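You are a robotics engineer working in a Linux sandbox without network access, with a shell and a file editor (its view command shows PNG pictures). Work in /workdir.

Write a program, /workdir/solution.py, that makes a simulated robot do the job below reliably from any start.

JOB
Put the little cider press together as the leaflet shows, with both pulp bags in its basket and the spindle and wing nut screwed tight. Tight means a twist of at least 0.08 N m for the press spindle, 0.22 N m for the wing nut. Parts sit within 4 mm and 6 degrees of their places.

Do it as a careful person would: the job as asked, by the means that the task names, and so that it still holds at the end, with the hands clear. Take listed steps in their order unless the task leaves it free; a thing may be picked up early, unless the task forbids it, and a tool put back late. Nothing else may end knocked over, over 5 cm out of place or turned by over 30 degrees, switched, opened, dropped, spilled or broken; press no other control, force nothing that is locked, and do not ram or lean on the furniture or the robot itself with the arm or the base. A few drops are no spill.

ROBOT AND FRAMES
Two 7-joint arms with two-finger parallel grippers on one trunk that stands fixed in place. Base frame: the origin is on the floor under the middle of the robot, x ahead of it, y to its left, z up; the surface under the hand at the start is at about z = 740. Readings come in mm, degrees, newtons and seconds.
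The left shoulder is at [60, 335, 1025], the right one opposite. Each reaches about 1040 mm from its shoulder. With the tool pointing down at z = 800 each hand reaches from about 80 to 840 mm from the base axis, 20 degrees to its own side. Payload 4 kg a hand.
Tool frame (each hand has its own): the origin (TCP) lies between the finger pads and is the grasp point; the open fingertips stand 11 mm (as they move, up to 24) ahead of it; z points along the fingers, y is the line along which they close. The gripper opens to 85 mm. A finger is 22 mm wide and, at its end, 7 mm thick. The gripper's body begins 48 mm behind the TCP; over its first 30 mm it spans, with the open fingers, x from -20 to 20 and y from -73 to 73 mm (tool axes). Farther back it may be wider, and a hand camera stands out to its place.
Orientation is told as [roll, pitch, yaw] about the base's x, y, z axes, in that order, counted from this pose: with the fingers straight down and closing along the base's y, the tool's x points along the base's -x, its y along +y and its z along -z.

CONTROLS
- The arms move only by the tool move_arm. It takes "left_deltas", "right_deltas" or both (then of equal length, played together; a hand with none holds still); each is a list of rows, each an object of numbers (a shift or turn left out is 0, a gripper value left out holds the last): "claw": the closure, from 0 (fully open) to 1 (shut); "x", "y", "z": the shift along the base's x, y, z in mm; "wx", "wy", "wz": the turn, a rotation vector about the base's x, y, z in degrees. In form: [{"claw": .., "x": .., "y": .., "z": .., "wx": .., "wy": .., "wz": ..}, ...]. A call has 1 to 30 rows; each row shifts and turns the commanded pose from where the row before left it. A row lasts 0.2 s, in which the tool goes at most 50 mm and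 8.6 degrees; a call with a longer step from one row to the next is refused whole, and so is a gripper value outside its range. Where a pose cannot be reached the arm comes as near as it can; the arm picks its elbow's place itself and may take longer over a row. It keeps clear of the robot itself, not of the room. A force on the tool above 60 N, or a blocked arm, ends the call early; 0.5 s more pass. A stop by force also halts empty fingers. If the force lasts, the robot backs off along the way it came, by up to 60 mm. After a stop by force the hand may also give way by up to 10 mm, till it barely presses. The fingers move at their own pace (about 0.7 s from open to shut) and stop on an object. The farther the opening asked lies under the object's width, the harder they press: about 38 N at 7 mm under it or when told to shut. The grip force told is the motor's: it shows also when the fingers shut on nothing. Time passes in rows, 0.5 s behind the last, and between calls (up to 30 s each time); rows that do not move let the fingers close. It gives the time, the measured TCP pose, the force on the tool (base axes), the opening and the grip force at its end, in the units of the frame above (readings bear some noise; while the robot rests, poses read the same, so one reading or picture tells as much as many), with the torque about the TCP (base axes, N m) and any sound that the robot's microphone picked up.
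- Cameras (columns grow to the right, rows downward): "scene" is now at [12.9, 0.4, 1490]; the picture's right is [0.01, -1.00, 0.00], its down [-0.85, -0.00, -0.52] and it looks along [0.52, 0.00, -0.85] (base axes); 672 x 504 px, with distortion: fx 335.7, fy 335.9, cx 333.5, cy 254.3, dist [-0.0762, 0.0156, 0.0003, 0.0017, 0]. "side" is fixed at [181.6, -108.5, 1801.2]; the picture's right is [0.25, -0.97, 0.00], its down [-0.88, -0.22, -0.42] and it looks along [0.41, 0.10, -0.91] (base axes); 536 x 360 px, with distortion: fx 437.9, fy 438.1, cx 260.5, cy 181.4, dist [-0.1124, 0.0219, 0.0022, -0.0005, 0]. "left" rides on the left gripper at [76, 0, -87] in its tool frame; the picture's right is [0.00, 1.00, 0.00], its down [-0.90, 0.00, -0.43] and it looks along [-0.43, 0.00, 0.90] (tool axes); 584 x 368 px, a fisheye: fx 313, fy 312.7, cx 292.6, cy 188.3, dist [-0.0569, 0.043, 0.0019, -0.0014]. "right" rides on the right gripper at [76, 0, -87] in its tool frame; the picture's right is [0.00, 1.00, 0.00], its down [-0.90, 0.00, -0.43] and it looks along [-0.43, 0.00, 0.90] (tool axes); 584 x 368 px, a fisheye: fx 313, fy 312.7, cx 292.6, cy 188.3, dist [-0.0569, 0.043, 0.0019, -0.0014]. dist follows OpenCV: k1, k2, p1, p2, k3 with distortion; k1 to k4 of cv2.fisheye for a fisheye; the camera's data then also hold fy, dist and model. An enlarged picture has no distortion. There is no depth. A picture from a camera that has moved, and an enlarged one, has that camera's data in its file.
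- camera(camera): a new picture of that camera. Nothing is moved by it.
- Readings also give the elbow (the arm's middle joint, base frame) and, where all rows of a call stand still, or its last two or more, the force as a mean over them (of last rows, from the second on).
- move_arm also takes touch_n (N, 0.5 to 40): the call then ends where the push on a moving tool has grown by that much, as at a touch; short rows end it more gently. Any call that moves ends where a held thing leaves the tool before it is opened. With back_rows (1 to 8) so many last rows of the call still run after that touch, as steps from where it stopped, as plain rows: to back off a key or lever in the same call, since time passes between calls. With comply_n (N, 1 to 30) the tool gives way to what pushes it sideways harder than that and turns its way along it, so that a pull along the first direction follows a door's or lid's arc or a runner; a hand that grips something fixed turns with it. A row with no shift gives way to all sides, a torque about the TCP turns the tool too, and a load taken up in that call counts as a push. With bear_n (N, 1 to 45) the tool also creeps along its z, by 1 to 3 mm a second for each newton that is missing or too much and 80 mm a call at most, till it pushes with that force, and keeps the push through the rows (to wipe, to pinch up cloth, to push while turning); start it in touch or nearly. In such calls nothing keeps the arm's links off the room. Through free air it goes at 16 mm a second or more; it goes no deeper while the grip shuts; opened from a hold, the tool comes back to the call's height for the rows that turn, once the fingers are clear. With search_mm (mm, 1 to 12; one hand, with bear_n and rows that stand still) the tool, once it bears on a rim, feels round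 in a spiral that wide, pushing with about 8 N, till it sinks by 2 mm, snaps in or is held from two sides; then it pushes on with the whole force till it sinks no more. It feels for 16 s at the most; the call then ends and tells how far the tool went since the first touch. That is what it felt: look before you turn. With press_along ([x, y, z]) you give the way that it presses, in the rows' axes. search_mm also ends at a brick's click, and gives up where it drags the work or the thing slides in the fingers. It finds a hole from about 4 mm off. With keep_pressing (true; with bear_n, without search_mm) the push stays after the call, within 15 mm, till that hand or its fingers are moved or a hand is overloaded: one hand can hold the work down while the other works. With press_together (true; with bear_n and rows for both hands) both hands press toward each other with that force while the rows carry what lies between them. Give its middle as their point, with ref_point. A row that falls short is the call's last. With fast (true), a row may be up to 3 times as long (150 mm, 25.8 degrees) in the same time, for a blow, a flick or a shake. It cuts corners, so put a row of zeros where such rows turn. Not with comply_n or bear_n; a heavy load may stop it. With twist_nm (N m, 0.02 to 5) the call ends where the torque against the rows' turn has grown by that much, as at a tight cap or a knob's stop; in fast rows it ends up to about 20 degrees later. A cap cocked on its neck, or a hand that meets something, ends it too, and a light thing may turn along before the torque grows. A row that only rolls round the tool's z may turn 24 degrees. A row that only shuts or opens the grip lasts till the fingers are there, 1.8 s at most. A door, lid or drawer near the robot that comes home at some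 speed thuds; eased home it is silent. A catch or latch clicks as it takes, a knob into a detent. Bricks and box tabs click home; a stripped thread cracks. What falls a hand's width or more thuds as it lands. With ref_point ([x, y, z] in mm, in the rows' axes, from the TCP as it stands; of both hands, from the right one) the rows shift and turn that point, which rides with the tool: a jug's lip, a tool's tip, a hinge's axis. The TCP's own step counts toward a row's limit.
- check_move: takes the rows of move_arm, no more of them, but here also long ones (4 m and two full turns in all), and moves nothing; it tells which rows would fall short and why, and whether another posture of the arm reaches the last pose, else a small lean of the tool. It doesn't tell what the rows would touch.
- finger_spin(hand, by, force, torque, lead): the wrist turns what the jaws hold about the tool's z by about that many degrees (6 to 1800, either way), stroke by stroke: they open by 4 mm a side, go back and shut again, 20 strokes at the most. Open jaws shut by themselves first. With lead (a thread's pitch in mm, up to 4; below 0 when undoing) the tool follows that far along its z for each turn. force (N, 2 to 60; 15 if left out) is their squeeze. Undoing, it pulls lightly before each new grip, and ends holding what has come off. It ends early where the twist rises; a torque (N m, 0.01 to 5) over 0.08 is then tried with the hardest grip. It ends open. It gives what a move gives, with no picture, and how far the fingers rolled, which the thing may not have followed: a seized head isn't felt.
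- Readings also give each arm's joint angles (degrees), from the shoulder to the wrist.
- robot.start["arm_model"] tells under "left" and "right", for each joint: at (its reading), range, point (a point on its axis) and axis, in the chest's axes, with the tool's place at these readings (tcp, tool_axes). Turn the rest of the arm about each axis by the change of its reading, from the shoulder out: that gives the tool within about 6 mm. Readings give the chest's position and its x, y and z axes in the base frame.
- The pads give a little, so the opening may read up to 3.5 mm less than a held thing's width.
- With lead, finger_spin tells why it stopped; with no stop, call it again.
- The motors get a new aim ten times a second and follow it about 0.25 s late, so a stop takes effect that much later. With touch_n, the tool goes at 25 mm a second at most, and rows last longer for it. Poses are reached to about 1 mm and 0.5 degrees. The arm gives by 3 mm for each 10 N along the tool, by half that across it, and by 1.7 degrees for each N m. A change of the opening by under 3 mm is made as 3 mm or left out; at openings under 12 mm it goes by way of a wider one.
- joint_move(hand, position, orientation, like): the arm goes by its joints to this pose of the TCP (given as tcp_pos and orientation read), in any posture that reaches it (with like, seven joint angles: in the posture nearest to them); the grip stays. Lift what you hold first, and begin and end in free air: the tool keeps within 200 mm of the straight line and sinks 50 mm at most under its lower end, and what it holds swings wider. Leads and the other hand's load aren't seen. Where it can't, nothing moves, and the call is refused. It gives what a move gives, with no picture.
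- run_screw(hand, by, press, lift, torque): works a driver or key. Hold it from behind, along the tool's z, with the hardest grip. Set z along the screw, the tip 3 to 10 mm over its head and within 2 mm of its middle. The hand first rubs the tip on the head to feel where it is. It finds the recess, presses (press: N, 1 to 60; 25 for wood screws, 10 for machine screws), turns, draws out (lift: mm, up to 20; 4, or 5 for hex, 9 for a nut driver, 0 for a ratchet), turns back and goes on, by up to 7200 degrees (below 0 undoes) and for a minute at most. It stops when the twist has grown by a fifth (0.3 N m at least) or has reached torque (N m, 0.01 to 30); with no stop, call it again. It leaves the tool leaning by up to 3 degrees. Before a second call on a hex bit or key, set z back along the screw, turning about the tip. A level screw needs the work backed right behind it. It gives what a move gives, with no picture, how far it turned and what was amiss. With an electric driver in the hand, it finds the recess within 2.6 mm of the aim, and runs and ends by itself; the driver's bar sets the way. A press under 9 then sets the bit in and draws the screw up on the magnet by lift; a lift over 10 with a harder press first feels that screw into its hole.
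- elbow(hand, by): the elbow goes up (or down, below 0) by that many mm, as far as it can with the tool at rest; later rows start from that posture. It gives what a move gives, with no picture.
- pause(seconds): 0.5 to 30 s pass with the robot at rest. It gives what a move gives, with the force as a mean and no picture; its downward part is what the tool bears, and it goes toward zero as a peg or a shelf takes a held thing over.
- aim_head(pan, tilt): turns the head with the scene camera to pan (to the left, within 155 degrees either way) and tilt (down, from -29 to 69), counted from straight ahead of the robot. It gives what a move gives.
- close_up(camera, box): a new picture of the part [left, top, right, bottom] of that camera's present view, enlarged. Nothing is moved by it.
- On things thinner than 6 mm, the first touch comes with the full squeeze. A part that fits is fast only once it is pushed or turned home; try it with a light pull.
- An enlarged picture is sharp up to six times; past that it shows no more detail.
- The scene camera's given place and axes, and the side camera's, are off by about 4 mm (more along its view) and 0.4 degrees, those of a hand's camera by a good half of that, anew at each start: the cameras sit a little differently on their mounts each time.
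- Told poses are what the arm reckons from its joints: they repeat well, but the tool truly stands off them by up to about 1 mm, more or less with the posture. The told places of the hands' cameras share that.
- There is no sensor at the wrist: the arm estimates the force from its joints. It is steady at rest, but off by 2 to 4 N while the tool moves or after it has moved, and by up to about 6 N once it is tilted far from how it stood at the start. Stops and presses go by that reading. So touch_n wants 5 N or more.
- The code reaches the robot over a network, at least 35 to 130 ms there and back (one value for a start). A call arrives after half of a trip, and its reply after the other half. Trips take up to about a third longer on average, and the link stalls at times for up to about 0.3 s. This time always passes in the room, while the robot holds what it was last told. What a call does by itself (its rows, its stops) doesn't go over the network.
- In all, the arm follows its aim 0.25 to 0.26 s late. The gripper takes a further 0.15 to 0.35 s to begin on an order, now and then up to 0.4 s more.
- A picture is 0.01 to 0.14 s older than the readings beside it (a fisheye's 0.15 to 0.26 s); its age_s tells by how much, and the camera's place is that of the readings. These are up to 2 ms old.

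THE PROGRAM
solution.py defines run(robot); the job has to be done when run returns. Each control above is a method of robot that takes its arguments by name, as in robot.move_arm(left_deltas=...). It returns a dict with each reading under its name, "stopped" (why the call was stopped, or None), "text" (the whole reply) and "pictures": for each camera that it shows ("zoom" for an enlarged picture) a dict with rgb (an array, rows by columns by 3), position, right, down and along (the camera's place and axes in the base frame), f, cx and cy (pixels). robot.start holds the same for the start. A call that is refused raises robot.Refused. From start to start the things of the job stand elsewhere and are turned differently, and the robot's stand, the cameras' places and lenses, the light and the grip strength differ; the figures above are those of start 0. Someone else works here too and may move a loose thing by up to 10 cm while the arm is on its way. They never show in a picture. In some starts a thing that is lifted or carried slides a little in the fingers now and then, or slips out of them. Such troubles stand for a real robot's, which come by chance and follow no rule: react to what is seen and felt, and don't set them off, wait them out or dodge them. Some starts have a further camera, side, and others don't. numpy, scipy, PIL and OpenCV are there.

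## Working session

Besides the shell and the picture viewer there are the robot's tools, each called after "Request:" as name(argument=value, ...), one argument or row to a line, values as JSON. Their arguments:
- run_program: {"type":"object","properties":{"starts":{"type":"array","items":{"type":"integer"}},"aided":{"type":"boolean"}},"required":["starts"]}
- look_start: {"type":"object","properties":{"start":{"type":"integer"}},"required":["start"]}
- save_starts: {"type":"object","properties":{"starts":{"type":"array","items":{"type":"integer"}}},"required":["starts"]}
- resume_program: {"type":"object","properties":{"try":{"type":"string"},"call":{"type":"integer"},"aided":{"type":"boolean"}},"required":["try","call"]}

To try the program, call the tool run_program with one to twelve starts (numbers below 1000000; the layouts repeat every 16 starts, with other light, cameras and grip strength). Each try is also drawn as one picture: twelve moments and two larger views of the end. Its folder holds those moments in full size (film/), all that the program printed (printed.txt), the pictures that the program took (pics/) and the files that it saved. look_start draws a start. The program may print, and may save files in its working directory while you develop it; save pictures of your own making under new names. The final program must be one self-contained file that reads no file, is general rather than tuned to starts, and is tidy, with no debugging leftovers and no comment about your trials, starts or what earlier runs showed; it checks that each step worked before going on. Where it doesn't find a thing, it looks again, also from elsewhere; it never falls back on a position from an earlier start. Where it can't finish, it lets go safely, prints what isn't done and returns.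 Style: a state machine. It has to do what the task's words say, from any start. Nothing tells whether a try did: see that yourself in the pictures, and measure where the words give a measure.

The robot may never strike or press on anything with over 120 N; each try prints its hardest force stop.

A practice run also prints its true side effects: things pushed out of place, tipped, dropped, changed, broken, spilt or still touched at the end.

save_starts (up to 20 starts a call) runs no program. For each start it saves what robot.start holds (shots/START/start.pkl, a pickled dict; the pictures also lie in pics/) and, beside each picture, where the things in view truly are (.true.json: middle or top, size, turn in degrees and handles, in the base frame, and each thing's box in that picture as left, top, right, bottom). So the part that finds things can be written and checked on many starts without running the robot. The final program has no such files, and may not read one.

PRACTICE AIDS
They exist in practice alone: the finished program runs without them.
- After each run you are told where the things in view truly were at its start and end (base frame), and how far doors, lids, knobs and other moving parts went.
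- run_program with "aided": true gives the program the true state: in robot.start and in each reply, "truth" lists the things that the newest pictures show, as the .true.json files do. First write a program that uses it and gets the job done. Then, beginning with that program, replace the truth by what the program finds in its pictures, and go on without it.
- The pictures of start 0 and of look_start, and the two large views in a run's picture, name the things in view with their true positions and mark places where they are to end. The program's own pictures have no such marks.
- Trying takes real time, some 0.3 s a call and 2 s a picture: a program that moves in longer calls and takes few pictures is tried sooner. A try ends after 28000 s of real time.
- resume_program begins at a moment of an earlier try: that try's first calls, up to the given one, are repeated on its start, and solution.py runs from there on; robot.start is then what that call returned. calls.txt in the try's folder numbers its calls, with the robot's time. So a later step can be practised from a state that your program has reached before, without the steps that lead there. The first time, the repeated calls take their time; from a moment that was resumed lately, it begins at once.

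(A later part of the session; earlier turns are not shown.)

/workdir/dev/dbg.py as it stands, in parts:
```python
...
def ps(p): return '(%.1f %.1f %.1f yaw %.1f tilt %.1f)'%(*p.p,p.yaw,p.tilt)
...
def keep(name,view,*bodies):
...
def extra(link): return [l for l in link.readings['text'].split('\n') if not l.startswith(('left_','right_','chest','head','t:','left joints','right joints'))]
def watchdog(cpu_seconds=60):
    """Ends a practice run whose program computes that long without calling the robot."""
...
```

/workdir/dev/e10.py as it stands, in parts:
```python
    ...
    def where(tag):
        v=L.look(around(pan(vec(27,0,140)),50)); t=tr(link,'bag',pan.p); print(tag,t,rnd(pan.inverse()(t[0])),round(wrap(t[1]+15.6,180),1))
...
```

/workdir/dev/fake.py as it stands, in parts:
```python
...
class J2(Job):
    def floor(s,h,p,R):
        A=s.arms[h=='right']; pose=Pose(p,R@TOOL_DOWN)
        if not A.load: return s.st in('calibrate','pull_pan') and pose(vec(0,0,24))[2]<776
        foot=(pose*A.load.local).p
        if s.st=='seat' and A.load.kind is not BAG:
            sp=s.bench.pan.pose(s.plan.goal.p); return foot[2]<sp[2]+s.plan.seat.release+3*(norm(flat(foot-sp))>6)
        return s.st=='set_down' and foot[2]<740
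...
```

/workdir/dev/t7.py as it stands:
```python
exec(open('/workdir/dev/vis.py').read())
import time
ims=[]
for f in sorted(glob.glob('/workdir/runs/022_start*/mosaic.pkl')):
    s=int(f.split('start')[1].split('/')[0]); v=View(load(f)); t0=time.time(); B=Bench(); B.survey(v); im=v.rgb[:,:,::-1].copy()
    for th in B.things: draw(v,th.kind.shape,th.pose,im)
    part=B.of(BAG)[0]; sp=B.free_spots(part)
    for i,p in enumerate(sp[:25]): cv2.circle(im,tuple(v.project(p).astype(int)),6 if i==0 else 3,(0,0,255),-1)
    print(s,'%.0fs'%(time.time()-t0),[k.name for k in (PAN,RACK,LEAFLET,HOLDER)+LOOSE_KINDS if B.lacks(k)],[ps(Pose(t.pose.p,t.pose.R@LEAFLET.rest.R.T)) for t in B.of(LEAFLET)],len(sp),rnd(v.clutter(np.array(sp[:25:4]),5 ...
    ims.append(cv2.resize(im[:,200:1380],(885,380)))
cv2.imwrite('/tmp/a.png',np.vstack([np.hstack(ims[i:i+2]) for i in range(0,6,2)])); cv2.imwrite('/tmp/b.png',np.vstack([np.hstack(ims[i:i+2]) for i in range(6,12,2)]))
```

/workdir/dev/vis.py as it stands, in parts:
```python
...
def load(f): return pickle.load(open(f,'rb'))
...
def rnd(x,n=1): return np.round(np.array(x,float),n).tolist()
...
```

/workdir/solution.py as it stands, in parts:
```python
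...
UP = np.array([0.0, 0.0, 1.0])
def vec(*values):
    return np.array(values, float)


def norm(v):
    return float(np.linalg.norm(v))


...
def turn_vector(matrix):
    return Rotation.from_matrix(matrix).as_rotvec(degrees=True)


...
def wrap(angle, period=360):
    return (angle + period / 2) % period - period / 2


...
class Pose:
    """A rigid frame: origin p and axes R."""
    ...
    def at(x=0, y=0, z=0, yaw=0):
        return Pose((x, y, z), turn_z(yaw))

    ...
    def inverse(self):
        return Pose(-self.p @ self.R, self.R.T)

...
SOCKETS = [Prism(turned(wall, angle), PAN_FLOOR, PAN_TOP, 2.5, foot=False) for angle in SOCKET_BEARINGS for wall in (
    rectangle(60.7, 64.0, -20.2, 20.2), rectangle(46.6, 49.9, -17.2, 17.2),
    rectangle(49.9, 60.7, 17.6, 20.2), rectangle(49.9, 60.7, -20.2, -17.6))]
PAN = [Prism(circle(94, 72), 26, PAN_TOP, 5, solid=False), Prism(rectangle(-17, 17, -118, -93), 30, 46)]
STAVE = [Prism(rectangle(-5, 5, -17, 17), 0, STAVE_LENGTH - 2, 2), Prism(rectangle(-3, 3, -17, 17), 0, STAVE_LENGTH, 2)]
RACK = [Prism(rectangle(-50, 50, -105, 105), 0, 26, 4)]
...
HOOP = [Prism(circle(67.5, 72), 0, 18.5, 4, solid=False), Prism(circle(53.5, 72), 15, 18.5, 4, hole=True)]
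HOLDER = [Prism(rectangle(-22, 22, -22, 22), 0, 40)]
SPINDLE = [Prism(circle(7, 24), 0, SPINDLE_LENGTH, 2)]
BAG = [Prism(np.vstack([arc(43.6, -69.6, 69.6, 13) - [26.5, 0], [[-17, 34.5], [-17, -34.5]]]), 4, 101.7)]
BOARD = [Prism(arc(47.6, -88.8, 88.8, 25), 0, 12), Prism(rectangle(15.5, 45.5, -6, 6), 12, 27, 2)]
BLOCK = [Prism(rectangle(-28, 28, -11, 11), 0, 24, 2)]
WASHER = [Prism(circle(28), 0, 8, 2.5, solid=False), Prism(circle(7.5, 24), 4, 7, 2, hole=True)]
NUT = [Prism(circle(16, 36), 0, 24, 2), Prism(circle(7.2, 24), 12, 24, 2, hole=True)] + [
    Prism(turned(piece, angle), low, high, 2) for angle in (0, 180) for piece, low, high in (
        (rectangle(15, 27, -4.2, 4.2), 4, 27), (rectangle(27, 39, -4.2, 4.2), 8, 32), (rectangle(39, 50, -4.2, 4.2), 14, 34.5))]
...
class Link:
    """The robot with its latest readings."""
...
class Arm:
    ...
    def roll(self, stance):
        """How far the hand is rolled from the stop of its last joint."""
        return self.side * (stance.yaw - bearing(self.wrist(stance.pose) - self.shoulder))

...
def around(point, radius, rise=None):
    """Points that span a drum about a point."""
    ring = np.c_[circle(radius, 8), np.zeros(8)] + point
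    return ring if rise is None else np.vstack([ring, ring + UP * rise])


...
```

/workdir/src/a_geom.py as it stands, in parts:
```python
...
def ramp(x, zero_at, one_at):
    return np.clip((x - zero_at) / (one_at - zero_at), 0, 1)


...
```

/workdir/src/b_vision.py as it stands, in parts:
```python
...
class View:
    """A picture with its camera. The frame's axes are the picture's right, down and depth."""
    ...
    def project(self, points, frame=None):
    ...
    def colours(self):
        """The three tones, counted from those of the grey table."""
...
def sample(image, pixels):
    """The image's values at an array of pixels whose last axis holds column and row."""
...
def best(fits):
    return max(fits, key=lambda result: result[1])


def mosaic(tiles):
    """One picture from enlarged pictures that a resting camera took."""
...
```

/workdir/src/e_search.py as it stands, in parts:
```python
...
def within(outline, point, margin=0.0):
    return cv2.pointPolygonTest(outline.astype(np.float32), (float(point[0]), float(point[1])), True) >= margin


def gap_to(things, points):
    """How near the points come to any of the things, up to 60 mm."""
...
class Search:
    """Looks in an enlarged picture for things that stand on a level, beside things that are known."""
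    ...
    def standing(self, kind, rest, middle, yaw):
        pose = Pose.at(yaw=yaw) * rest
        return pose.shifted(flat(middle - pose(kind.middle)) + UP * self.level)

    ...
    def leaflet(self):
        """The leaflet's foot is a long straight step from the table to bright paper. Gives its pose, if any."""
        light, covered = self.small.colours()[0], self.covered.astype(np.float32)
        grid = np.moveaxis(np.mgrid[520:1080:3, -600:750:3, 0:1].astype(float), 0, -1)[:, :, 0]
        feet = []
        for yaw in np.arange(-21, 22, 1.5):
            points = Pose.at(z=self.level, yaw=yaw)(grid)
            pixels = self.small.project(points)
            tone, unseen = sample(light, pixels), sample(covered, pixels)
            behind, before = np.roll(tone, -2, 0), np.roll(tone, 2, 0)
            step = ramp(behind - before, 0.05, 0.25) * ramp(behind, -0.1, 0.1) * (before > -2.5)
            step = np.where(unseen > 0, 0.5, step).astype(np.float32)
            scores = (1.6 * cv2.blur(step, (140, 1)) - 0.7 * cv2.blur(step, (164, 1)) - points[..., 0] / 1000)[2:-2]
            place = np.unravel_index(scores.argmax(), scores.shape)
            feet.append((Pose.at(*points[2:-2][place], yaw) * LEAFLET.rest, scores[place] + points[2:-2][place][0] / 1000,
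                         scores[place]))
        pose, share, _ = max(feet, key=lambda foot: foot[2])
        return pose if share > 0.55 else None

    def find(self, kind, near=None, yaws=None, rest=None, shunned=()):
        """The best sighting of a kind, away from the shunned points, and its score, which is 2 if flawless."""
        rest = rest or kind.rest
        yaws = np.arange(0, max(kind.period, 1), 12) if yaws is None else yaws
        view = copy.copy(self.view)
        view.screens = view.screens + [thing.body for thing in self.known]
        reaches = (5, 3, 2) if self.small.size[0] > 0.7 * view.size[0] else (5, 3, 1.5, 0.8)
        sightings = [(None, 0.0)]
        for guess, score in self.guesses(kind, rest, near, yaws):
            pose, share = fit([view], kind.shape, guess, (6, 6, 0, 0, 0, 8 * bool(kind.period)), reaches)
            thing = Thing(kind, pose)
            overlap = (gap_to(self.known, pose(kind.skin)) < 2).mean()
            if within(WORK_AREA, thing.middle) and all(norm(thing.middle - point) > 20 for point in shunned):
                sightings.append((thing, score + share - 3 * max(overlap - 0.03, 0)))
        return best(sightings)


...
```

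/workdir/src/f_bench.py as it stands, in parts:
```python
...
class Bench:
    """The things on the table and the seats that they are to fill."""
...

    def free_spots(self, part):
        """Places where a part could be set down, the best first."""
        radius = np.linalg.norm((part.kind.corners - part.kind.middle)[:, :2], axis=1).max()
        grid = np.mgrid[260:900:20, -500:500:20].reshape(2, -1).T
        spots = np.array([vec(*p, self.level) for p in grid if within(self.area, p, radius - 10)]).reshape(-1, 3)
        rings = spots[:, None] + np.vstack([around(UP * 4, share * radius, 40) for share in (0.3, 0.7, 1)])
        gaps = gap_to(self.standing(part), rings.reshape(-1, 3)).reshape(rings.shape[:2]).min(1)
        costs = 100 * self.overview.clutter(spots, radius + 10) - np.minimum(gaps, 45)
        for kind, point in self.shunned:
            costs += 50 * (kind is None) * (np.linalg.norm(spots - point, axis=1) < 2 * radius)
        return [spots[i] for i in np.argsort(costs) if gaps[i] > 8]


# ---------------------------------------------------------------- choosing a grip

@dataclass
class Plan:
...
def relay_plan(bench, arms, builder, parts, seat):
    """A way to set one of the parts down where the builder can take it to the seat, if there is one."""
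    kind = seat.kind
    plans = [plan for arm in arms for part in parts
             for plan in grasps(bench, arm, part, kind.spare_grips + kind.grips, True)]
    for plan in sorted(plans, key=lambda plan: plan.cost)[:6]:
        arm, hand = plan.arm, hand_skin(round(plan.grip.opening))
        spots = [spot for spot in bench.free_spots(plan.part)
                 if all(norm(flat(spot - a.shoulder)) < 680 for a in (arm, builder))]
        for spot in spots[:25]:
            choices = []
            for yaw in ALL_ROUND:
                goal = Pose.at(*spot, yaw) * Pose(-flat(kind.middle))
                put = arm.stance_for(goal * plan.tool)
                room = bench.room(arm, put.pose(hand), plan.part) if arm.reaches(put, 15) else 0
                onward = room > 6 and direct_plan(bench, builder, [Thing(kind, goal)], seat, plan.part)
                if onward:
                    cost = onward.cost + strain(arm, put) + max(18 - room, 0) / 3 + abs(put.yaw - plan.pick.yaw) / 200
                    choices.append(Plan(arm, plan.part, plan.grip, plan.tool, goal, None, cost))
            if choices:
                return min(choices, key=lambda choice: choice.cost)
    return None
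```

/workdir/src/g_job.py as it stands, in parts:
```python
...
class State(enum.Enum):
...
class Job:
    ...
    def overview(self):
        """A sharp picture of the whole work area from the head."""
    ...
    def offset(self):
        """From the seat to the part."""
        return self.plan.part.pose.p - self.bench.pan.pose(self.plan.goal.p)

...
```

```bash
cd /workdir; sed -i "s/return foot\[2\]<sp\[2\]+s.plan.seat.release/return norm(flat(foot-sp))<15 and foot[2]<sp[2]+s.plan.seat.release/" dev/fake.py; timeout 550 python3 dev/fake.py $(seq 0 15)
cat > /tmp/l.py <<'E'
exec(open('/workdir/dev/vis.py').read())
v=View(load('/workdir/runs/022_start30/mosaic.pkl')); L=v.colours()[0]
for y in (150,50,-80): print(rnd(sample(L,v.project(np.array([[x,y,740] for x in range(840,900,3)],float))),2))
E
python3 /tmp/l.py
```

```text
layout 0
   views left [True, True, True, True, True]
   views right [True, True, True]
The press is put together.
   hoop:l c0.3 | indle:l c0.3 | p bag:l>(720,300) lean7 c2.1 | p bag:l c1.7 | p bag:l>(660,280) lean24 c1.1 | p bag:l c0.8 | board:l c2.0 | board:r>(501,-168) lean0 c1.5 | board:l c1.3 | block:r>(480,-180) lean0 c1.5 | block:l c0.5 | block:r>(460,-180) lean2 c1.6 | block:l c0.5 | asher:r>(460,-200) lean15 c0.4 | asher:l c0.1 | g nut:r>(480,-180) lean0 c1.8 | g nut:l c0.8
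   robot 898s calls 419 cpu 8s
layout 1
   views left [True, True, True, True, True]
   views right [True, True, True]
The press is put together.
   hoop:l c0.3 | indle:l c0.3 | p bag:l c1.8 | p bag:l c2.7 | board:l c0.9 | board:r>(608,-61) lean0 c1.7 | board:l c1.4 | block:l c0.5 | block:l c4.7 | asher:r>(440,-80) lean0 c0.5 | asher:l c0.3 | g nut:r>(440,-140) lean0 c1.2 | g nut:l c1.1
   robot 781s calls 366 cpu 7s
layout 2
   views left [True, True, True, True, True]
   views right [True, True, True]
The press is put together.
   hoop:l c0.2 | indle:l c0.6 | p bag:r>(580,-60) lean0 c1.0 | p bag:l c0.6 | p bag:r>(580,-60) lean17 c1.3 | p bag:l c0.9 | board:r>(568,-39) lean0 c2.3 | board:l c0.9 | board:r>(568,-39) lean0 c2.5 | board:l c1.8 | block:r>(500,0) lean0 c4.2 | block:l c2.2 | block:r>(500,0) lean0 c3.8 | block:l c1.4 | asher:l c0.3 | g nut:r>(540,-140) lean0 c1.3 | g nut:l c1.0
   robot 963s calls 439 cpu 8s
layout 3
   views left [True, True, True, True, True]
   views right [True, True, True]
The press is put together.
   hoop:l c0.3 | indle:l c0.3 | p bag:r>(560,-80) lean0 c1.5 | p bag:l c1.3 | p bag:r>(580,-100) lean8 c1.6 | p bag:l c1.3 | board:r>(592,-59) lean0 c1.6 | board:l c1.3 | board:r>(592,-121) lean0 c1.5 | board:l c0.5 | block:r>(600,-60) lean0 c1.7 | block:l c1.3 | block:r>(400,-240) lean0 c1.7 | block:l c1.3 | asher:l c0.2 | g nut:l c1.8
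   robot 885s calls 412 cpu 8s
layout 4
   views left [True, True, True, True, True]
   views right [True, True, True]
The press is put together.
   hoop:l c0.2 | indle:l c0.2 | p bag:l c1.1 | p bag:r>(560,-100) lean0 c1.6 | p bag:l c0.9 | board:l c1.0 | board:l c1.9 | block:l c2.0 | block:r>(320,-80) lean0 c1.0 | block:l c0.6 | asher:l c0.7 | g nut:r>(580,-100) lean0 c1.3 | g nut:l c0.8
   robot 790s calls 363 cpu 6s
layout 5
   views left [True, True, True, True, True]
   views right [True, True, True]
The press is put together.
   hoop:l c0.3 | indle:l c0.2 | p bag:l c1.9 | p bag:l c3.0 | board:l c3.7 | board:r>(540,-124) lean0 c1.7 | board:l c0.9 | block:l c0.9 | block:r>(320,0) lean0 c1.3 | block:l c0.7 | asher:l c0.2 | g nut:r>(620,-40) lean0 c1.2 | g nut:l c1.1
   robot 802s calls 368 cpu 7s
layout 6
   views left [True, True, True, True, True]
   views right [True, True, True]
The press is put together.
   hoop:l c0.3 | indle:l c0.2 | p bag:r>(440,40) lean0 c1.3 | p bag:l c1.0 | p bag:l>(680,460) lean10 c0.6 | p bag:l c0.3 | board:l c1.6 | board:l c0.9 | block:l c0.6 | block:l c0.7 | asher:r>(560,-80) lean0 c0.2 | asher:l c0.2 | g nut:r>(440,-120) lean0 c1.3 | g nut:l c1.2
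   robot 799s calls 378 cpu 7s
layout 7
   views left [True, True, True, True, True]
   views right [True, True, True]
The press is put together.
   hoop:l c0.2 | indle:l c0.1 | p bag:r>(480,120) lean0 c2.5 | p bag:l c2.0 | p bag:r>(480,120) lean0 c1.7 | p bag:l c1.0 | board:l c0.8 | board:l c0.6 | block:r>(460,-20) lean0 c1.5 | block:l c1.3 | block:r>(460,-20) lean0 c1.5 | block:l c0.9 | asher:r>(520,-80) lean0 c0.3 | asher:l c0.2 | g nut:l c3.2
   robot 874s calls 404 cpu 8s
layout 8
   views left [True, True, True, True, True]
   views right [True, True, True]
The press is put together.
   hoop:l c0.2 | indle:l c0.3 | p bag:l c1.8 | p bag:r>(460,-60) lean0 c2.1 | p bag:l c1.2 | board:l c0.8 | board:r>(501,-68) lean0 c1.4 | board:l c1.0 | block:r>(460,-200) lean0 c1.6 | block:l c1.2 | block:r>(500,-180) lean0 c1.1 | block:l c0.9 | asher:l c1.1 | g nut:r>(500,-180) lean0 c1.6 | g nut:l c1.0
   robot 858s calls 397 cpu 7s
layout 9
   views left [True, True, True, True, True]
   views right [True, True, True]
The press is put together.
   hoop:l c0.2 | indle:l c0.3 | p bag:r>(460,120) lean0 c1.9 | p bag:l c1.4 | p bag:r>(460,120) lean9 c2.3 | p bag:l c1.0 | board:l c2.0 | board:r>(481,-128) lean0 c1.4 | board:l c1.1 | block:r>(440,-220) lean0 c0.9 | block:l c0.8 | block:r>(440,-220) lean0 c1.2 | block:l c0.8 | asher:l c0.3 | g nut:l c2.2
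   robot 859s calls 395 cpu 7s
layout 10
   views left [True, True, True, True, True]
   views right [True, True, True]
The press is put together.
   hoop:l c0.3 | indle:l c0.2 | p bag:l c1.1 | p bag:l>(660,480) lean0 c0.7 | p bag:l c0.2 | board:l c2.0 | board:r>(584,-120) lean0 c1.9 | board:l c1.6 | block:l c0.5 | block:l c1.2 | asher:r>(480,-180) lean0 c0.4 | asher:l c0.2 | g nut:l c1.6
   robot 776s calls 363 cpu 7s
layout 11
   views left [True, True, True, True, True]
   views right [True, True, True]
The press is put together.
   hoop:l c0.6 | indle:l c0.5 | p bag:l c0.8 | p bag:l>(720,480) lean8 c2.3 | p bag:l c2.0 | board:l c2.0 | board:r>(540,-44) lean0 c2.1 | board:l c0.9 | block:l c0.8 | block:r>(500,40) lean0 c1.2 | block:l c0.8 | asher:r>(460,-200) lean7 c0.3 | asher:l c0.3 | g nut:r>(480,-180) lean0 c1.5 | g nut:l c1.4
   robot 863s calls 399 cpu 7s
layout 12
   views left [True, True, True, True, True]
   views right [True, True, True]
The press is put together.
   hoop:l c0.2 | indle:l c0.2 | p bag:l c0.6 | p bag:l c0.8 | board:l c1.5 | board:l c1.6 | block:l c1.2 | block:r>(460,-80) lean0 c1.0 | block:l c0.6 | asher:l c0.3 | g nut:r>(420,-180) lean0 c1.3 | g nut:l c1.0
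   robot 754s calls 347 cpu 6s
layout 13
   views left [True, True, True, True, True]
   views right [True, True, True]
The press is put together.
   hoop:l c0.2 | indle:l c0.2 | p bag:l c2.3 | p bag:r>(560,-120) lean0 c1.8 | p bag:l c1.4 | board:l c2.0 | board:l c1.7 | block:l c0.7 | block:r>(520,-160) lean0 c1.0 | block:l c0.7 | asher:r>(500,-140) lean0 c0.2 | asher:l c0.2 | g nut:r>(520,-160) lean0 c1.6 | g nut:l c1.1
   robot 823s calls 379 cpu 7s
layout 14
   views left [True, True, True, True, True]
   views right [True, True, True]
  TROUBLE choose no hand can take the pulp bag None
   hoop:l c0.3 | indle:l c0.8 | p bag:l>(720,380) lean15 c2.5 | p bag:l c1.9
   robot 480s calls 215 cpu 4s
layout 15
   views left [True, True, True, True, True]
   views right [True, True, True]
The press is put together.
   hoop:l c0.2 | indle:l c0.2 | p bag:l c1.7 | p bag:r>(460,-80) lean0 c1.4 | p bag:l c0.9 | board:l c1.5 | board:r>(521,-68) lean0 c1.3 | board:l c1.0 | block:l c1.3 | block:r>(440,-20) lean0 c1.6 | block:l c1.3 | asher:r>(560,0) lean0 c0.4 | asher:l c0.2 | g nut:r>(460,-20) lean5 c1.5 | g nut:l c1.1
   robot 852s calls 394 cpu 7s
[-0.04, -0.04, -0.03, -0.02, -0.01, -0.02, -0.02, -0.02, -0.04, -0.05, -0.06, -0.08, -0.09, -0.11, -0.12, -0.14, -0.16, -0.19, -0.24, -0.28]
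[0.17, 0.17, 0.17, 0.18, 0.19, 0.25, 0.31, 0.29, 0.24, 0.22, 0.26, 0.3, 0.34, 0.36, 0.31, 0.24, 0.2, 0.21, 0.24, 0.23]
[0.11, 0.1, 0.09, 0.06, 0.04, 0.03, 0.01, -0.04, -0.14, -0.23, -0.26, 0.12, 0.46, 0.47, 0.45, 0.4, 0.48, 0.5, 0.51, 0.51]
```

```bash
cd /workdir; python3 - <<'E'
S='/workdir/src/e_search.py'
s=open(S).read()
a=s.index("        feet = []\n"); b=s.index("    def find(self")
s=s[:a]+'''        feet = [(None, -np.inf)]
        for yaw in np.arange(-21, 22, 1.5):
            points = Pose.at(z=self.level, yaw=yaw)(grid)
            pixels = self.small.project(points)
            tone = sample(light, pixels)
            behind, before = np.roll(tone, -2, 0), np.roll(tone, 2, 0)
            step = ramp(behind - before, 0.05, 0.25) * ramp(behind, -0.1, 0.1) * (before > -2.5)
            step = np.where(sample(covered, pixels) > 0, 0.5, step).astype(np.float32)[2:-2]
            shares, points = 1.6 * cv2.blur(step, (140, 1)) - 0.7 * cv2.blur(step, (164, 1)), points[2:-2]
            scores = np.where(shares > 0.6, shares - points[..., 0] / 1000, -np.inf)
            place = np.unravel_index(scores.argmax(), scores.shape)
            feet.append((Pose.at(*points[place], yaw) * LEAFLET.rest, scores[place]))
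        return best(feet)[0]

'''+s[b:]
open(S,'w').write(s)
F='/workdir/src/f_bench.py'
s=open(F).read()
a=s.index("    def free_spots"); b=s.index("# ---------------------------------------------------------------- choosing")
s=s[:a]+'''    def free_spots(self, part):
        """Places where a part could be set down, the best first: among the other things, or on bare table beside them."""
        radius = np.linalg.norm((part.kind.corners - part.kind.middle)[:, :2], axis=1).max()
        grid = np.mgrid[260:900:20, -500:500:20].reshape(2, -1).T
        spots = np.array([vec(*p, self.level) for p in grid if within(self.area, p, -25)])
        rings = spots[:, None] + np.vstack([around(UP * 4, share * radius, 40) for share in (0.3, 0.7, 1)])
        gaps = gap_to(self.standing(part), rings.reshape(-1, 3)).reshape(rings.shape[:2]).min(1)
        clutter = self.overview.clutter(spots, radius + 15)
        costs = 100 * clutter - np.minimum(gaps, 45) + np.linalg.norm(spots - part.middle, axis=1) / 40
        for kind, point in self.shunned:
            costs += 50 * (kind is None) * (np.linalg.norm(spots - point, axis=1) < 2 * radius)
        return [spots[i] for i in np.argsort(costs)
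                if gaps[i] > 8 and (clutter[i] < 0.04 or within(self.area, spots[i], radius - 10))]


'''+s[b:]
s=s.replace("key=lambda plan: plan.cost)[:6]:","key=lambda plan: plan.cost)[:12]:")
open(F,'w').write(s)
E
timeout 400 python3 dev/t7.py | cut -c1-90; timeout 550 python3 dev/fake.py 0 14 6 | grep -v views
cat > dev/wrap.py <<'E'

# ======== dev wrapper
import time as _time, io as _io, base64 as _b64, sys as _sys
KINDS={k.name:k for k in (PAN,LEAFLET,RACK,HOLDER,STAVE,HOOP,SPINDLE,BAG,BOARD,BLOCK,WASHER,NUT)}
_n={'calls':0,'pic':0,'t0':_time.time()}
def _dump(job,state):
    class P(_pk.Pickler):
        def persistent_id(s,o):
            if isinstance(o,Kind): return ('K',o.name)
            if isinstance(o,Link): return ('L',)
            if isinstance(o,View): return ('V',)
            if isinstance(o,type) and o.__name__ in globals() and o.__module__==Pose.__module__: return ('C',o.__name__)
    def enc(o,memo):
        if id(o) in memo: return ('ref',memo[id(o)])
        if isinstance(o,Kind): return ('K',o.name)
        if isinstance(o,Link): return ('L',)
        if isinstance(o,(View,Exception)): return None
        if isinstance(o,list): return ('list',[enc(x,memo) for x in o])
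        if isinstance(o,tuple): return ('tuple',[enc(x,memo) for x in o])
        if isinstance(o,(Job,Bench,Arm,Thing,Pose,Stance,Plan,Seat,Grip)):
            memo[id(o)]=n=len(memo); return ('obj',n,type(o).__name__,{k:enc(v,memo) for k,v in o.__dict__.items() if k!='lens'})
        return ('raw',o)
    _pk.dump((state.name,enc(job,{})),open('st%04d_%s.pk'%(_n['calls'],state.name),'wb'))
def _load(data,link):
    name,tree=_pk.loads(data); memo={}
    def dec(t):
        if t is None: return None
        k=t[0]
        if k=='ref': return memo[t[1]]
        if k=='K': return KINDS[t[1]]
        if k=='L': return link
        if k=='list': return [dec(x) for x in t[1]]
        if k=='tuple': return tuple(dec(x) for x in t[1])
        if k=='raw': return t[1]
        c=globals()[t[2]]; o=memo[t[1]]=c.__new__(c)
        for a,v in t[3].items(): o.__dict__[a]=dec(v)
        return o
    return State[name],dec(tree)
def _rel(a,b):
    e=a.inverse()*b; return '%s %s'%(rnd(e.p),rnd(turn_vector(e.R)))
def instrument():
    watchdog(90)
    inner=Link.call
    def call(self,name,**a):
        if _time.time()-_n['t0']>LIMIT_S: print('TIME LIMIT'); raise SystemExit
        _n['calls']+=1; r=inner(self,name,**a)
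        ex=[e for e in extra(self) if e and ('sound' in e.lower() or 'rolled' in e or 'felt' in e or 'since' in e or 'left the' in e)]
        if r.get('stopped') or ex:
            h='left' if 'left_deltas' in a or a.get('hand')=='left' else 'right'
            print('      #%d stop[%s] %s F%s T%s z%.1f %s'%(_n['calls'],h[0],str(r.get('stopped'))[:50],r.get(h+'_wrist_force'),r.get(h+'_wrist_torque'),r[h+'_tcp_pos'][2],str(ex)[:200] if ex else ''))
        return r
    Link.call=call
    g=globals(); fit0=fit; last={}
    def fit_(views,prisms,pose,*a,**k):
        r=fit0(views,prisms,pose,*a,**k); fn=_sys._getframe(1).f_code.co_name
        if fn in('sight','look_at_pan','check','screw_nut') or fn.startswith(('judge','look_at_seated')):
            print('      #%d %s %s q%.2f'%(_n['calls'],fn,_rel(pose,r[0]),r[1])); keep('v%04d_%s'%(_n['calls'],fn),views[0],(prisms,r[0]))
        if fn=='attempt': last['v']=views[0]; last.setdefault('q',[]).append(round(r[1],2))
        return r
    g['fit']=fit_
    lal=Job.look_at_load
    def look_at_load(self,arm,*a):
        b=arm.load.local; last.clear(); q=lal(self,arm,*a); v=last['v']
        print('      #%d load %s q%s tried%s'%(_n['calls'],_rel(b,arm.load.local),q and round(q,2),(last['q'][0],max(last['q'])))); keep('v%04d_load'%_n['calls'],v,(arm.load.kind.shape,v.tool*arm.load.local)); return q
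    Job.look_at_load=look_at_load
    find0=Search.find
    def find(self,kind,**k):
        t,s=find0(self,kind,**k)
        if hasattr(self.view,'tool'):
            print('      #%d find %s %.2f %s'%(_n['calls'],kind.name,s,t and ps(t.pose))); keep('v%04d_find'%_n['calls'],self.view,*([(kind.shape,t.pose)] if t else []))
        else: last.setdefault('sv',[]).append('%s %.2f'%(kind.name[-6:],s))
        return t,s
    Search.find=find
    sv=Bench.survey
    def survey(self,view):
        last['sv']=[]; sv(self,view); print('      survey',', '.join(last['sv'])); keep('v%04d_survey'%_n['calls'],view,*[(t.kind.shape,t.pose) for t in self.things])
    Bench.survey=survey
    mp=match_pan
    def match_pan_(view,pose,*a):
        p,q=mp(view,pose,*a); print('      #%d pan %s q%.2f'%(_n['calls'],ps(p),q)); keep('v%04d_pan'%_n['calls'],view,(SOCKETS,p)); return p,q
    g['match_pan']=match_pan_
    for st in State:
        if st is State.END: continue
        def make(st,f):
            def w(self):
                _dump(self,st); P=self.plan
                if st is not State.CHOOSE: print('#%d t%.0f r%.0f %s %s'%(_n['calls'],self.link.readings['t'],_time.time()-_n['t0'],st.name,'%s %s %s'%(P.part.kind.name,P.arm.name,ps(P.part.pose)) if P and st is State.PICK else ''),flush=True)
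                if st.name==STOP_AT[0] and STOP_AT[1](self): return State.END
                r=f(self)
                if st is State.CALIBRATE: print('      level %.1f pan %s shift %s mounts %s'%(self.bench.level,ps(self.bench.pan.pose),rnd(self.scene_shift),[rnd(a.mount,2) for a in self.arms]))
                return r
            return w
        setattr(Job,st.name.lower(),make(st,getattr(Job,st.name.lower())))
    lo=Job.lower
    def lower(self,force):
        r=lo(self,force); print('      lower',r,rnd(self.offset())); return r
    Job.lower=lower
LIMIT_S=5400; STOP_AT=(None,None); RESUME=None
def run(robot):
    instrument()
    if RESUME:
        st=dict(robot.start); st.update(robot.pause(seconds=0.5)); pics={}
        for c in ('left','right'): pics.update(robot.camera(camera=c)['pictures'])
        st['pictures']=pics; _n['calls']=RESUME[0]+3
        class RB:
            start=st; Refused=robot.Refused
            def __getattr__(s,n): return getattr(robot,n)
        fresh=Job(RB()); state,job=_load(_b64.b64decode(RESUME[1]),fresh.link)
        for o,f in [(job,fresh),(job.bench,fresh.bench)]+list(zip(job.arms,fresh.arms)):
            for k,v in f.__dict__.items(): o.__dict__.setdefault(k,v)
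        if state is not State.SURVEY: job.bench.overview=job.overview()
        job.run(state)
    else: job=Job(robot); job.run()
    print('pan',job.bench.pan and ps(job.bench.pan.pose),'calls',_n['calls'],'t',job.link.readings['t'],'real %.0f'%(_time.time()-_n['t0']))
E
cat > dev/mk.sh <<'E'
#!/bin/bash
# usage: mk.sh [statefile] [extra python line]
cd /workdir; cat src/[a-z]_*.py dev/dbg.py dev/wrap.py > solution.py
if [ -n "$1" ]; then n=$(basename $1 | cut -c3-6 | sed 's/^0*//'); echo "RESUME=($n,'$(base64 -w0 $1)')" >> solution.py; echo "resume at call $n"; fi
[ -n "$2" ] && echo "$2" >> solution.py
python3 -m pyflakes solution.py 2>/dev/null | head; python3 -c "import solution"
E
chmod +x dev/mk.sh; dev/mk.sh "" "LIMIT_S=900; STOP_AT=('PICK',lambda j:len(j.bench.on(j.bench.pan))>=1)"
```

```text
16 5s [] ['(836.8 80.1 740.0 yaw -9.0 tilt 0.0)'] 139 [0.011, 0.02, 0.016, 0.201, 0.269, 0
17 5s [] ['(763.1 133.1 740.0 yaw 3.0 tilt 0.0)'] 85 [0.013, 0.011, 0.013, 0.013, 0.02, 0.
18 5s [] ['(896.8 88.6 740.0 yaw 4.5 tilt 0.0)'] 88 [0.012, 0.019, 0.017, 0.029, 0.016, 0.
19 5s [] ['(774.5 151.2 740.0 yaw 4.5 tilt 0.0)'] 161 [0.015, 0.054, 0.117, 0.112, 0.117, 
21 5s ['board', 'washer'] ['(757.4 101.5 740.0 yaw -3.0 tilt 0.0)'] 105 [0.089, 0.014, 0.1
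22 5s [] ['(814.1 83.4 740.0 yaw -4.5 tilt 0.0)'] 92 [0.012, 0.154, 0.01, 0.154, 0.154, 0.
23 4s [] ['(845.8 55.0 740.0 yaw 9.0 tilt 0.0)'] 62 [0.014, 0.014, 0.016, 0.014, 0.197, 0.
25 4s [] ['(853.0 156.0 740.0 yaw 0.0 tilt 0.0)'] 43 [0.01, 0.01, 0.011, 0.018, 0.32, 0.31
26 4s [] ['(810.3 220.9 740.0 yaw 6.0 tilt 0.0)'] 128 [0.012, 0.012, 0.112, 0.21, 0.21, 0.
27 6s [] ['(911.8 206.8 740.0 yaw -7.5 tilt 0.0)'] 112 [0.07, 0.007, 0.122, 0.01, 0.007, 0
30 4s [] ['(891.4 97.5 740.0 yaw -7.5 tilt 0.0)'] 110 [0.015, 0.12, 0.025, 0.298, 0.213, 0
31 5s [] ['(851.3 231.8 740.0 yaw -3.0 tilt 0.0)'] 127 [0.029, 0.035, 0.039, 0.007, 0.029,
layout 0
The press is put together.
   hoop:l c0.3 | indle:l c0.3 | p bag:r>(420,100) lean0 c1.7 | p bag:l c1.2 | p bag:l>(720,280) lean7 c1.1 | p bag:l c0.8 | board:l c2.0 | board:r>(444,-240) lean0 c1.6 | board:l c1.0 | block:r>(480,-180) lean0 c1.5 | block:l c0.5 | block:r>(480,-180) lean2 c1.8 | block:l c0.5 | asher:r>(480,-180) lean15 c0.8 | asher:l c0.6 | g nut:r>(440,-220) lean0 c1.1 | g nut:l c1.0
   robot 902s calls 422 cpu 8s
layout 14
The press is put together.
   hoop:l c0.3 | indle:l c0.8 | p bag:r>(480,-40) lean0 c1.5 | p bag:l c0.8 | p bag:l>(720,320) lean15 c1.2 | p bag:l c0.8 | board:l c0.7 | board:r>(544,-160) lean0 c2.0 | board:l c1.3 | block:r>(580,-100) lean3 c1.2 | block:l c1.0 | block:r>(580,-100) lean8 c0.9 | block:l c0.8 | asher:r>(500,-180) lean0 c0.5 | asher:l c0.3 | g nut:r>(560,-120) lean11 c1.5 | g nut:l c1.1
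   robot 915s calls 428 cpu 7s
layout 6
The press is put together.
   hoop:l c0.3 | indle:l c0.2 | p bag:r>(380,20) lean0 c1.4 | p bag:l c1.1 | p bag:l>(420,40) lean10 c0.8 | p bag:l c0.7 | board:l c1.6 | board:l c0.9 | block:l c0.6 | block:l c0.7 | asher:r>(520,-160) lean0 c0.3 | asher:l c0.2 | g nut:r>(580,-100) lean0 c1.2 | g nut:l c1.1
   robot 800s calls 379 cpu 6s
```

Request:
run_program(
  starts=[8,2],
)

```text
start 8: the program ran to its end; ended at 500 s after 274 calls; force stops 0; side effects: none; picture: runs/023_start8/film.png
truly, at the start (base frame, mm): cider press pan middle [585.0, 92.0, 767.0], turned -16.0 degrees; oak stave middle [465.0, 435.0, 805.0], turned -90.0 degrees; oak stave middle [465.0, 385.0, 805.0], turned -90.0 degrees; oak stave middle [465.0, 335.0, 805.0], turned -90.0 degrees; oak stave middle [465.0, 285.0, 805.0], turned -90.0 degrees; oak stave middle [520.0, 435.0, 805.0], turned -90.0 degrees; oak stave middle [520.0, 385.0, 805.0], turned -90.0 degrees; oak stave middle [520.0, 335.0, 805.0], turned -90.0 degrees; oak stave middle [520.0, 285.0, 805.0], turned -90.0 degrees; basket hoop middle [712.0, 432.0, 749.0], turned -67.0 degrees; pulp bag middle [547.0, -92.0, 792.0], turned 107.0 degrees; half round board middle [609.0, -274.0, 753.0], turned -80.0 degrees; pressing block middle [564.0, -185.0, 752.0], turned -55.0 degrees; pulp bag middle [463.0, -268.0, 792.0], turned -55.0 degrees; half round board middle [471.0, -170.0, 753.0], turned -90.0 degrees; pressing block middle [450.0, -392.0, 752.0], turned -169.0 degrees
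truly, at the end (base frame, mm): cider press pan middle [585.0, 92.0, 767.0], turned -16.0 degrees; oak stave middle [730.0, 8.0, 745.0], turned 161.0 degrees; oak stave middle [465.0, 385.0, 805.0], turned -90.0 degrees; oak stave middle [465.0, 335.0, 805.0], turned -90.0 degrees; oak stave middle [465.0, 285.0, 805.0], turned -90.0 degrees; oak stave middle [520.0, 435.0, 805.0], turned -90.0 degrees; oak stave middle [520.0, 385.0, 805.0], turned -90.0 degrees; oak stave middle [520.0, 335.0, 805.0], turned -90.0 degrees; oak stave middle [520.0, 285.0, 805.0], turned -90.0 degrees; basket hoop middle [712.0, 432.0, 749.0], turned -67.0 degrees; pulp bag middle [547.0, -92.0, 792.0], turned 107.0 degrees; half round board middle [609.0, -274.0, 753.0], turned -80.0 degrees; pressing block middle [564.0, -185.0, 752.0], turned -55.0 degrees; pulp bag middle [463.0, -268.0, 792.0], turned -55.0 degrees; half round board middle [471.0, -170.0, 753.0], turned -90.0 degrees; pressing block middle [450.0, -392.0, 752.0], turned -169.0 degrees
.3] T[0.14, 0.22, 0.17] z904.5 
      #200 stop[l] None F[1.0, -2.5, 9.2] T[-0.24, 0.37, 0.1] z904.2 ['the left tool went since the first touch: [-1.2, 1.5, -0.2]']
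      lower False [-0.9, -1.7, 8.2]
      #202 load [0.2, 1.1, -0.1] [0.7, -0.1, 0.1] q0.59 tried(0.59, 0.61)
      #203 look_at_pan [0.1, -0.1, 0.0] [0.0, 0.0, -0.0] q0.91
      #209 load [-0.4, 0.3, 0.1] [0.5, 0.2, 0.2] q0.84 tried(0.84, 0.84)
      #210 look_at_pan [-0.1, -0.1, 0.0] [0.0, 0.0, 0.0] q0.95
      #215 load [0.3, 1.9, 0.1] [1.3, -0.1, 0.1] q0.84 tried(0.84, 0.84)
      #216 look_at_pan [-0.1, 0.2, 0.0] [0.0, 0.0, -0.0] q0.95
      #221 stop[l] stopped in row 6 (left hand): the force on the too F[0.8, -0.5, 1.8] T[0.02, 0.13, 0.05] z904.4 
      #222 stop[l] None F[-0.1, -3.0, 10.0] T[-0.31, -0.06, -0.04] z904.2 ['the left tool went since the first touch: [-1.2, 1.2, -0.2]']
      lower False [-0.1, -1.0, 7.4]
Trouble while the robot puts the part into its seat: the stave does not go into its seat.
#223 t423 r662 RECOVER 
#224 t425 r665 SURVEY 
      survey pan 1.67, rack 1.90, lp bag 1.83, lp bag 1.81, holder 1.58, hoop 1.70, board 1.81, board 1.80, block 1.67, block 1.57, ng nut 1.52, washer 1.36
#234 t433 r687 FIND_PAN 
      #236 pan (589.9 103.8 739.6 yaw -15.3 tilt 0.0) q0.92
#236 t443 r702 SEAT 
      #240 load [-0.8, 1.7, 0.2] [1.3, 0.4, 0.2] q0.84 tried(0.84, 0.84)
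      #241 look_at_pan [-1.2, 0.7, 0.0] [0.0, 0.0, 0.1] q0.94
      #246 stop[l] stopped in row 6 (left hand): the force on the too F[0.3, -1.3, 2.6] T[0.17, 0.02, 0.01] z904.0 
      #247 stop[l] None F[4.6, -0.2, 7.7] T[0.09, 0.21, -0.07] z904.2 ['the left tool went since the first touch: [-2.6, -1.3, 0.0]']
      lower False [-0.6, -2.6, 7.3]
      #249 load [4.0, 8.6, -1.9] [6.5, -2.4, -0.3] q0.77 tried(0.6, 0.77)
      #250 look_at_pan [0.2, -0.0, 0.0] [0.0, 0.0, -0.1] q0.94
      #256 load [0.5, 1.6, 0.0] [0.7, -0.4, -0.7] q0.71 tried(0.71, 0.71)
      #257 look_at_pan [-0.1, 0.3, 0.0] [0.0, 0.0, -0.0] q0.91
      #262 load [0.2, 0.3, 0.1] [0.1, -0.1, -0.3] q0.68 tried(0.68, 0.7)
      #263 look_at_pan [0.2, -0.0, 0.0] [0.0, 0.0, -0.0] q0.88
      #269 stop[l] stopped in row 6 (left hand): the force on the too F[0.8, 1.7, 2.2] T[-0.08, -0.02, 0.09] z903.9 
      lower True [0.7, 0.1, 4.0]
#272 t498 r793 CHECK 
      #274 check [-0.8, -3.2, -1.7] [-1.7, 0.8, 1.0] q0.67
#274 t499 r796 PICK stave left (521.3 436.5 745.6 yaw 0.1 tilt 0.0)
pan (589.2 105.0 739.6 yaw -15.3 tilt 0.0) calls 274 t 499.3 real 796

start 2: the program ran to its end; ended at 387 s after 148 calls; force stops 0; side effects: none; picture: runs/023_start2/film.png
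truly, at the start (base frame, mm): cider press pan middle [701.0, 79.0, 767.0], turned 82.0 degrees; oak stave middle [516.0, 385.0, 805.0], turned -90.0 degrees; oak stave middle [516.0, 335.0, 805.0], turned -90.0 degrees; oak stave middle [516.0, 285.0, 805.0], turned -90.0 degrees; oak stave middle [516.0, 235.0, 805.0], turned -90.0 degrees; oak stave middle [571.0, 385.0, 805.0], turned -90.0 degrees; oak stave middle [571.0, 335.0, 805.0], turned -90.0 degrees; oak stave middle [571.0, 285.0, 805.0], turned -90.0 degrees; oak stave middle [571.0, 235.0, 805.0], turned -90.0 degrees; basket hoop middle [695.0, 393.0, 749.0], turned -97.0 degrees; pulp bag middle [834.0, -113.0, 792.0], turned 175.0 degrees; half round board middle [721.0, -110.0, 753.0], turned -72.0 degrees; pressing block middle [715.0, -342.0, 752.0], turned 45.0 degrees; pulp bag middle [704.0, -425.0, 792.0], turned -73.0 degrees; half round board middle [530.0, -320.0, 753.0], turned 65.0 degrees; pressing block middle [639.0, -182.0, 752.0], turned 84.0 degrees
truly, at the end (base frame, mm): cider press pan middle [672.0, 84.0, 767.0], turned 82.0 degrees; oak stave middle [516.0, 385.0, 805.0], turned -90.0 degrees; oak stave middle [516.0, 335.0, 805.0], turned -90.0 degrees; oak stave middle [516.0, 285.0, 805.0], turned -90.0 degrees; oak stave middle [516.0, 235.0, 805.0], turned -90.0 degrees; oak stave middle [571.0, 385.0, 805.0], turned -90.0 degrees; oak stave middle [571.0, 335.0, 805.0], turned -90.0 degrees; oak stave middle [571.0, 285.0, 805.0], turned -90.0 degrees; oak stave middle [571.0, 235.0, 805.0], turned -90.0 degrees; basket hoop middle [695.0, 393.0, 749.0], turned -97.0 degrees; pulp bag middle [834.0, -113.0, 792.0], turned 175.0 degrees; half round board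 middle [721.0, -110.0, 753.0], turned -72.0 degrees; pressing block middle [715.0, -342.0, 752.0], turned 45.0 degrees; pulp bag middle [704.0, -425.0, 792.0], turned -73.0 degrees; half round board middle [530.0, -320.0, 753.0], turned 65.0 degrees; pressing block middle [639.0, -182.0, 752.0], turned 84.0 degrees
.74, rack 1.84, lp bag 1.89, lp bag 1.84, holder 1.71, hoop 1.59, board 1.71, board 1.69, block 1.64, block 1.61, ng nut 1.41, washer 1.40
#85 t177 r244 FIND_PAN 
      #87 pan (660.0 84.5 739.5 yaw 82.8 tilt 0.0) q0.97
Trouble while the robot chooses the next part and the way to take it: no hand can take the stave.
#87 t187 r270 RECOVER 
#88 t206 r284 SURVEY 
      survey pan 1.72, rack 1.84, lp bag 1.88, lp bag 1.83, holder 1.72, hoop 1.58, board 1.74, board 1.73, block 1.65, block 1.60, ng nut 1.43, washer 1.40
#97 t212 r300 FIND_PAN 
      #99 pan (660.2 84.8 739.5 yaw 82.9 tilt 0.0) q0.97
Trouble while the robot chooses the next part and the way to take it: no hand can take the stave.
#99 t221 r326 RECOVER 
#100 t240 r342 SURVEY 
      survey pan 1.72, rack 1.84, lp bag 1.89, lp bag 1.83, holder 1.74, hoop 1.59, board 1.75, board 1.72, block 1.65, block 1.60, ng nut 1.41, washer 1.39
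#109 t246 r355 FIND_PAN 
      #111 pan (660.1 84.3 739.5 yaw 82.8 tilt 0.0) q0.97
Trouble while the robot chooses the next part and the way to take it: no hand can take the stave.
#111 t256 r382 RECOVER 
#112 t276 r399 SURVEY 
      survey pan 1.73, rack 1.83, lp bag 1.88, lp bag 1.83, holder 1.72, hoop 1.59, board 1.74, board 1.73, block 1.65, block 1.64, ng nut 1.42, washer 1.40
#121 t282 r413 FIND_PAN 
      #123 pan (660.1 84.8 739.5 yaw 82.8 tilt 0.0) q0.97
Trouble while the robot chooses the next part and the way to take it: no hand can take the stave.
#123 t292 r440 RECOVER 
#124 t312 r456 SURVEY 
      survey pan 1.74, rack 1.83, lp bag 1.89, lp bag 1.84, holder 1.73, hoop 1.59, board 1.76, board 1.73, block 1.64, block 1.59, ng nut 1.45, washer 1.40
#133 t317 r471 FIND_PAN 
      #135 pan (659.8 84.5 739.5 yaw 82.9 tilt 0.0) q0.97
Trouble while the robot chooses the next part and the way to take it: no hand can take the stave.
#135 t328 r498 RECOVER 
#136 t348 r514 SURVEY 
      survey pan 1.73, rack 1.83, lp bag 1.89, lp bag 1.84, holder 1.72, hoop 1.58, board 1.74, board 1.72, block 1.67, block 1.66, ng nut 1.42, washer 1.40
#145 t354 r530 FIND_PAN 
      #147 pan (660.5 84.7 739.5 yaw 82.8 tilt 0.0) q0.95
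Trouble while the robot chooses the next part and the way to take it: no hand can take the stave.
#147 t364 r557 GIVE_UP 
#147 t364 r557 FINISH 
Not done: stave, stave, stave, stave, stave, stave, stave, stave, hoop, spindle, pulp bag, pulp bag, board, board, block, block, washer, wing nut.
pan (660.5 84.7 739.5 yaw 82.8 tilt 0.0) calls 148 t 387.3 real 575
```

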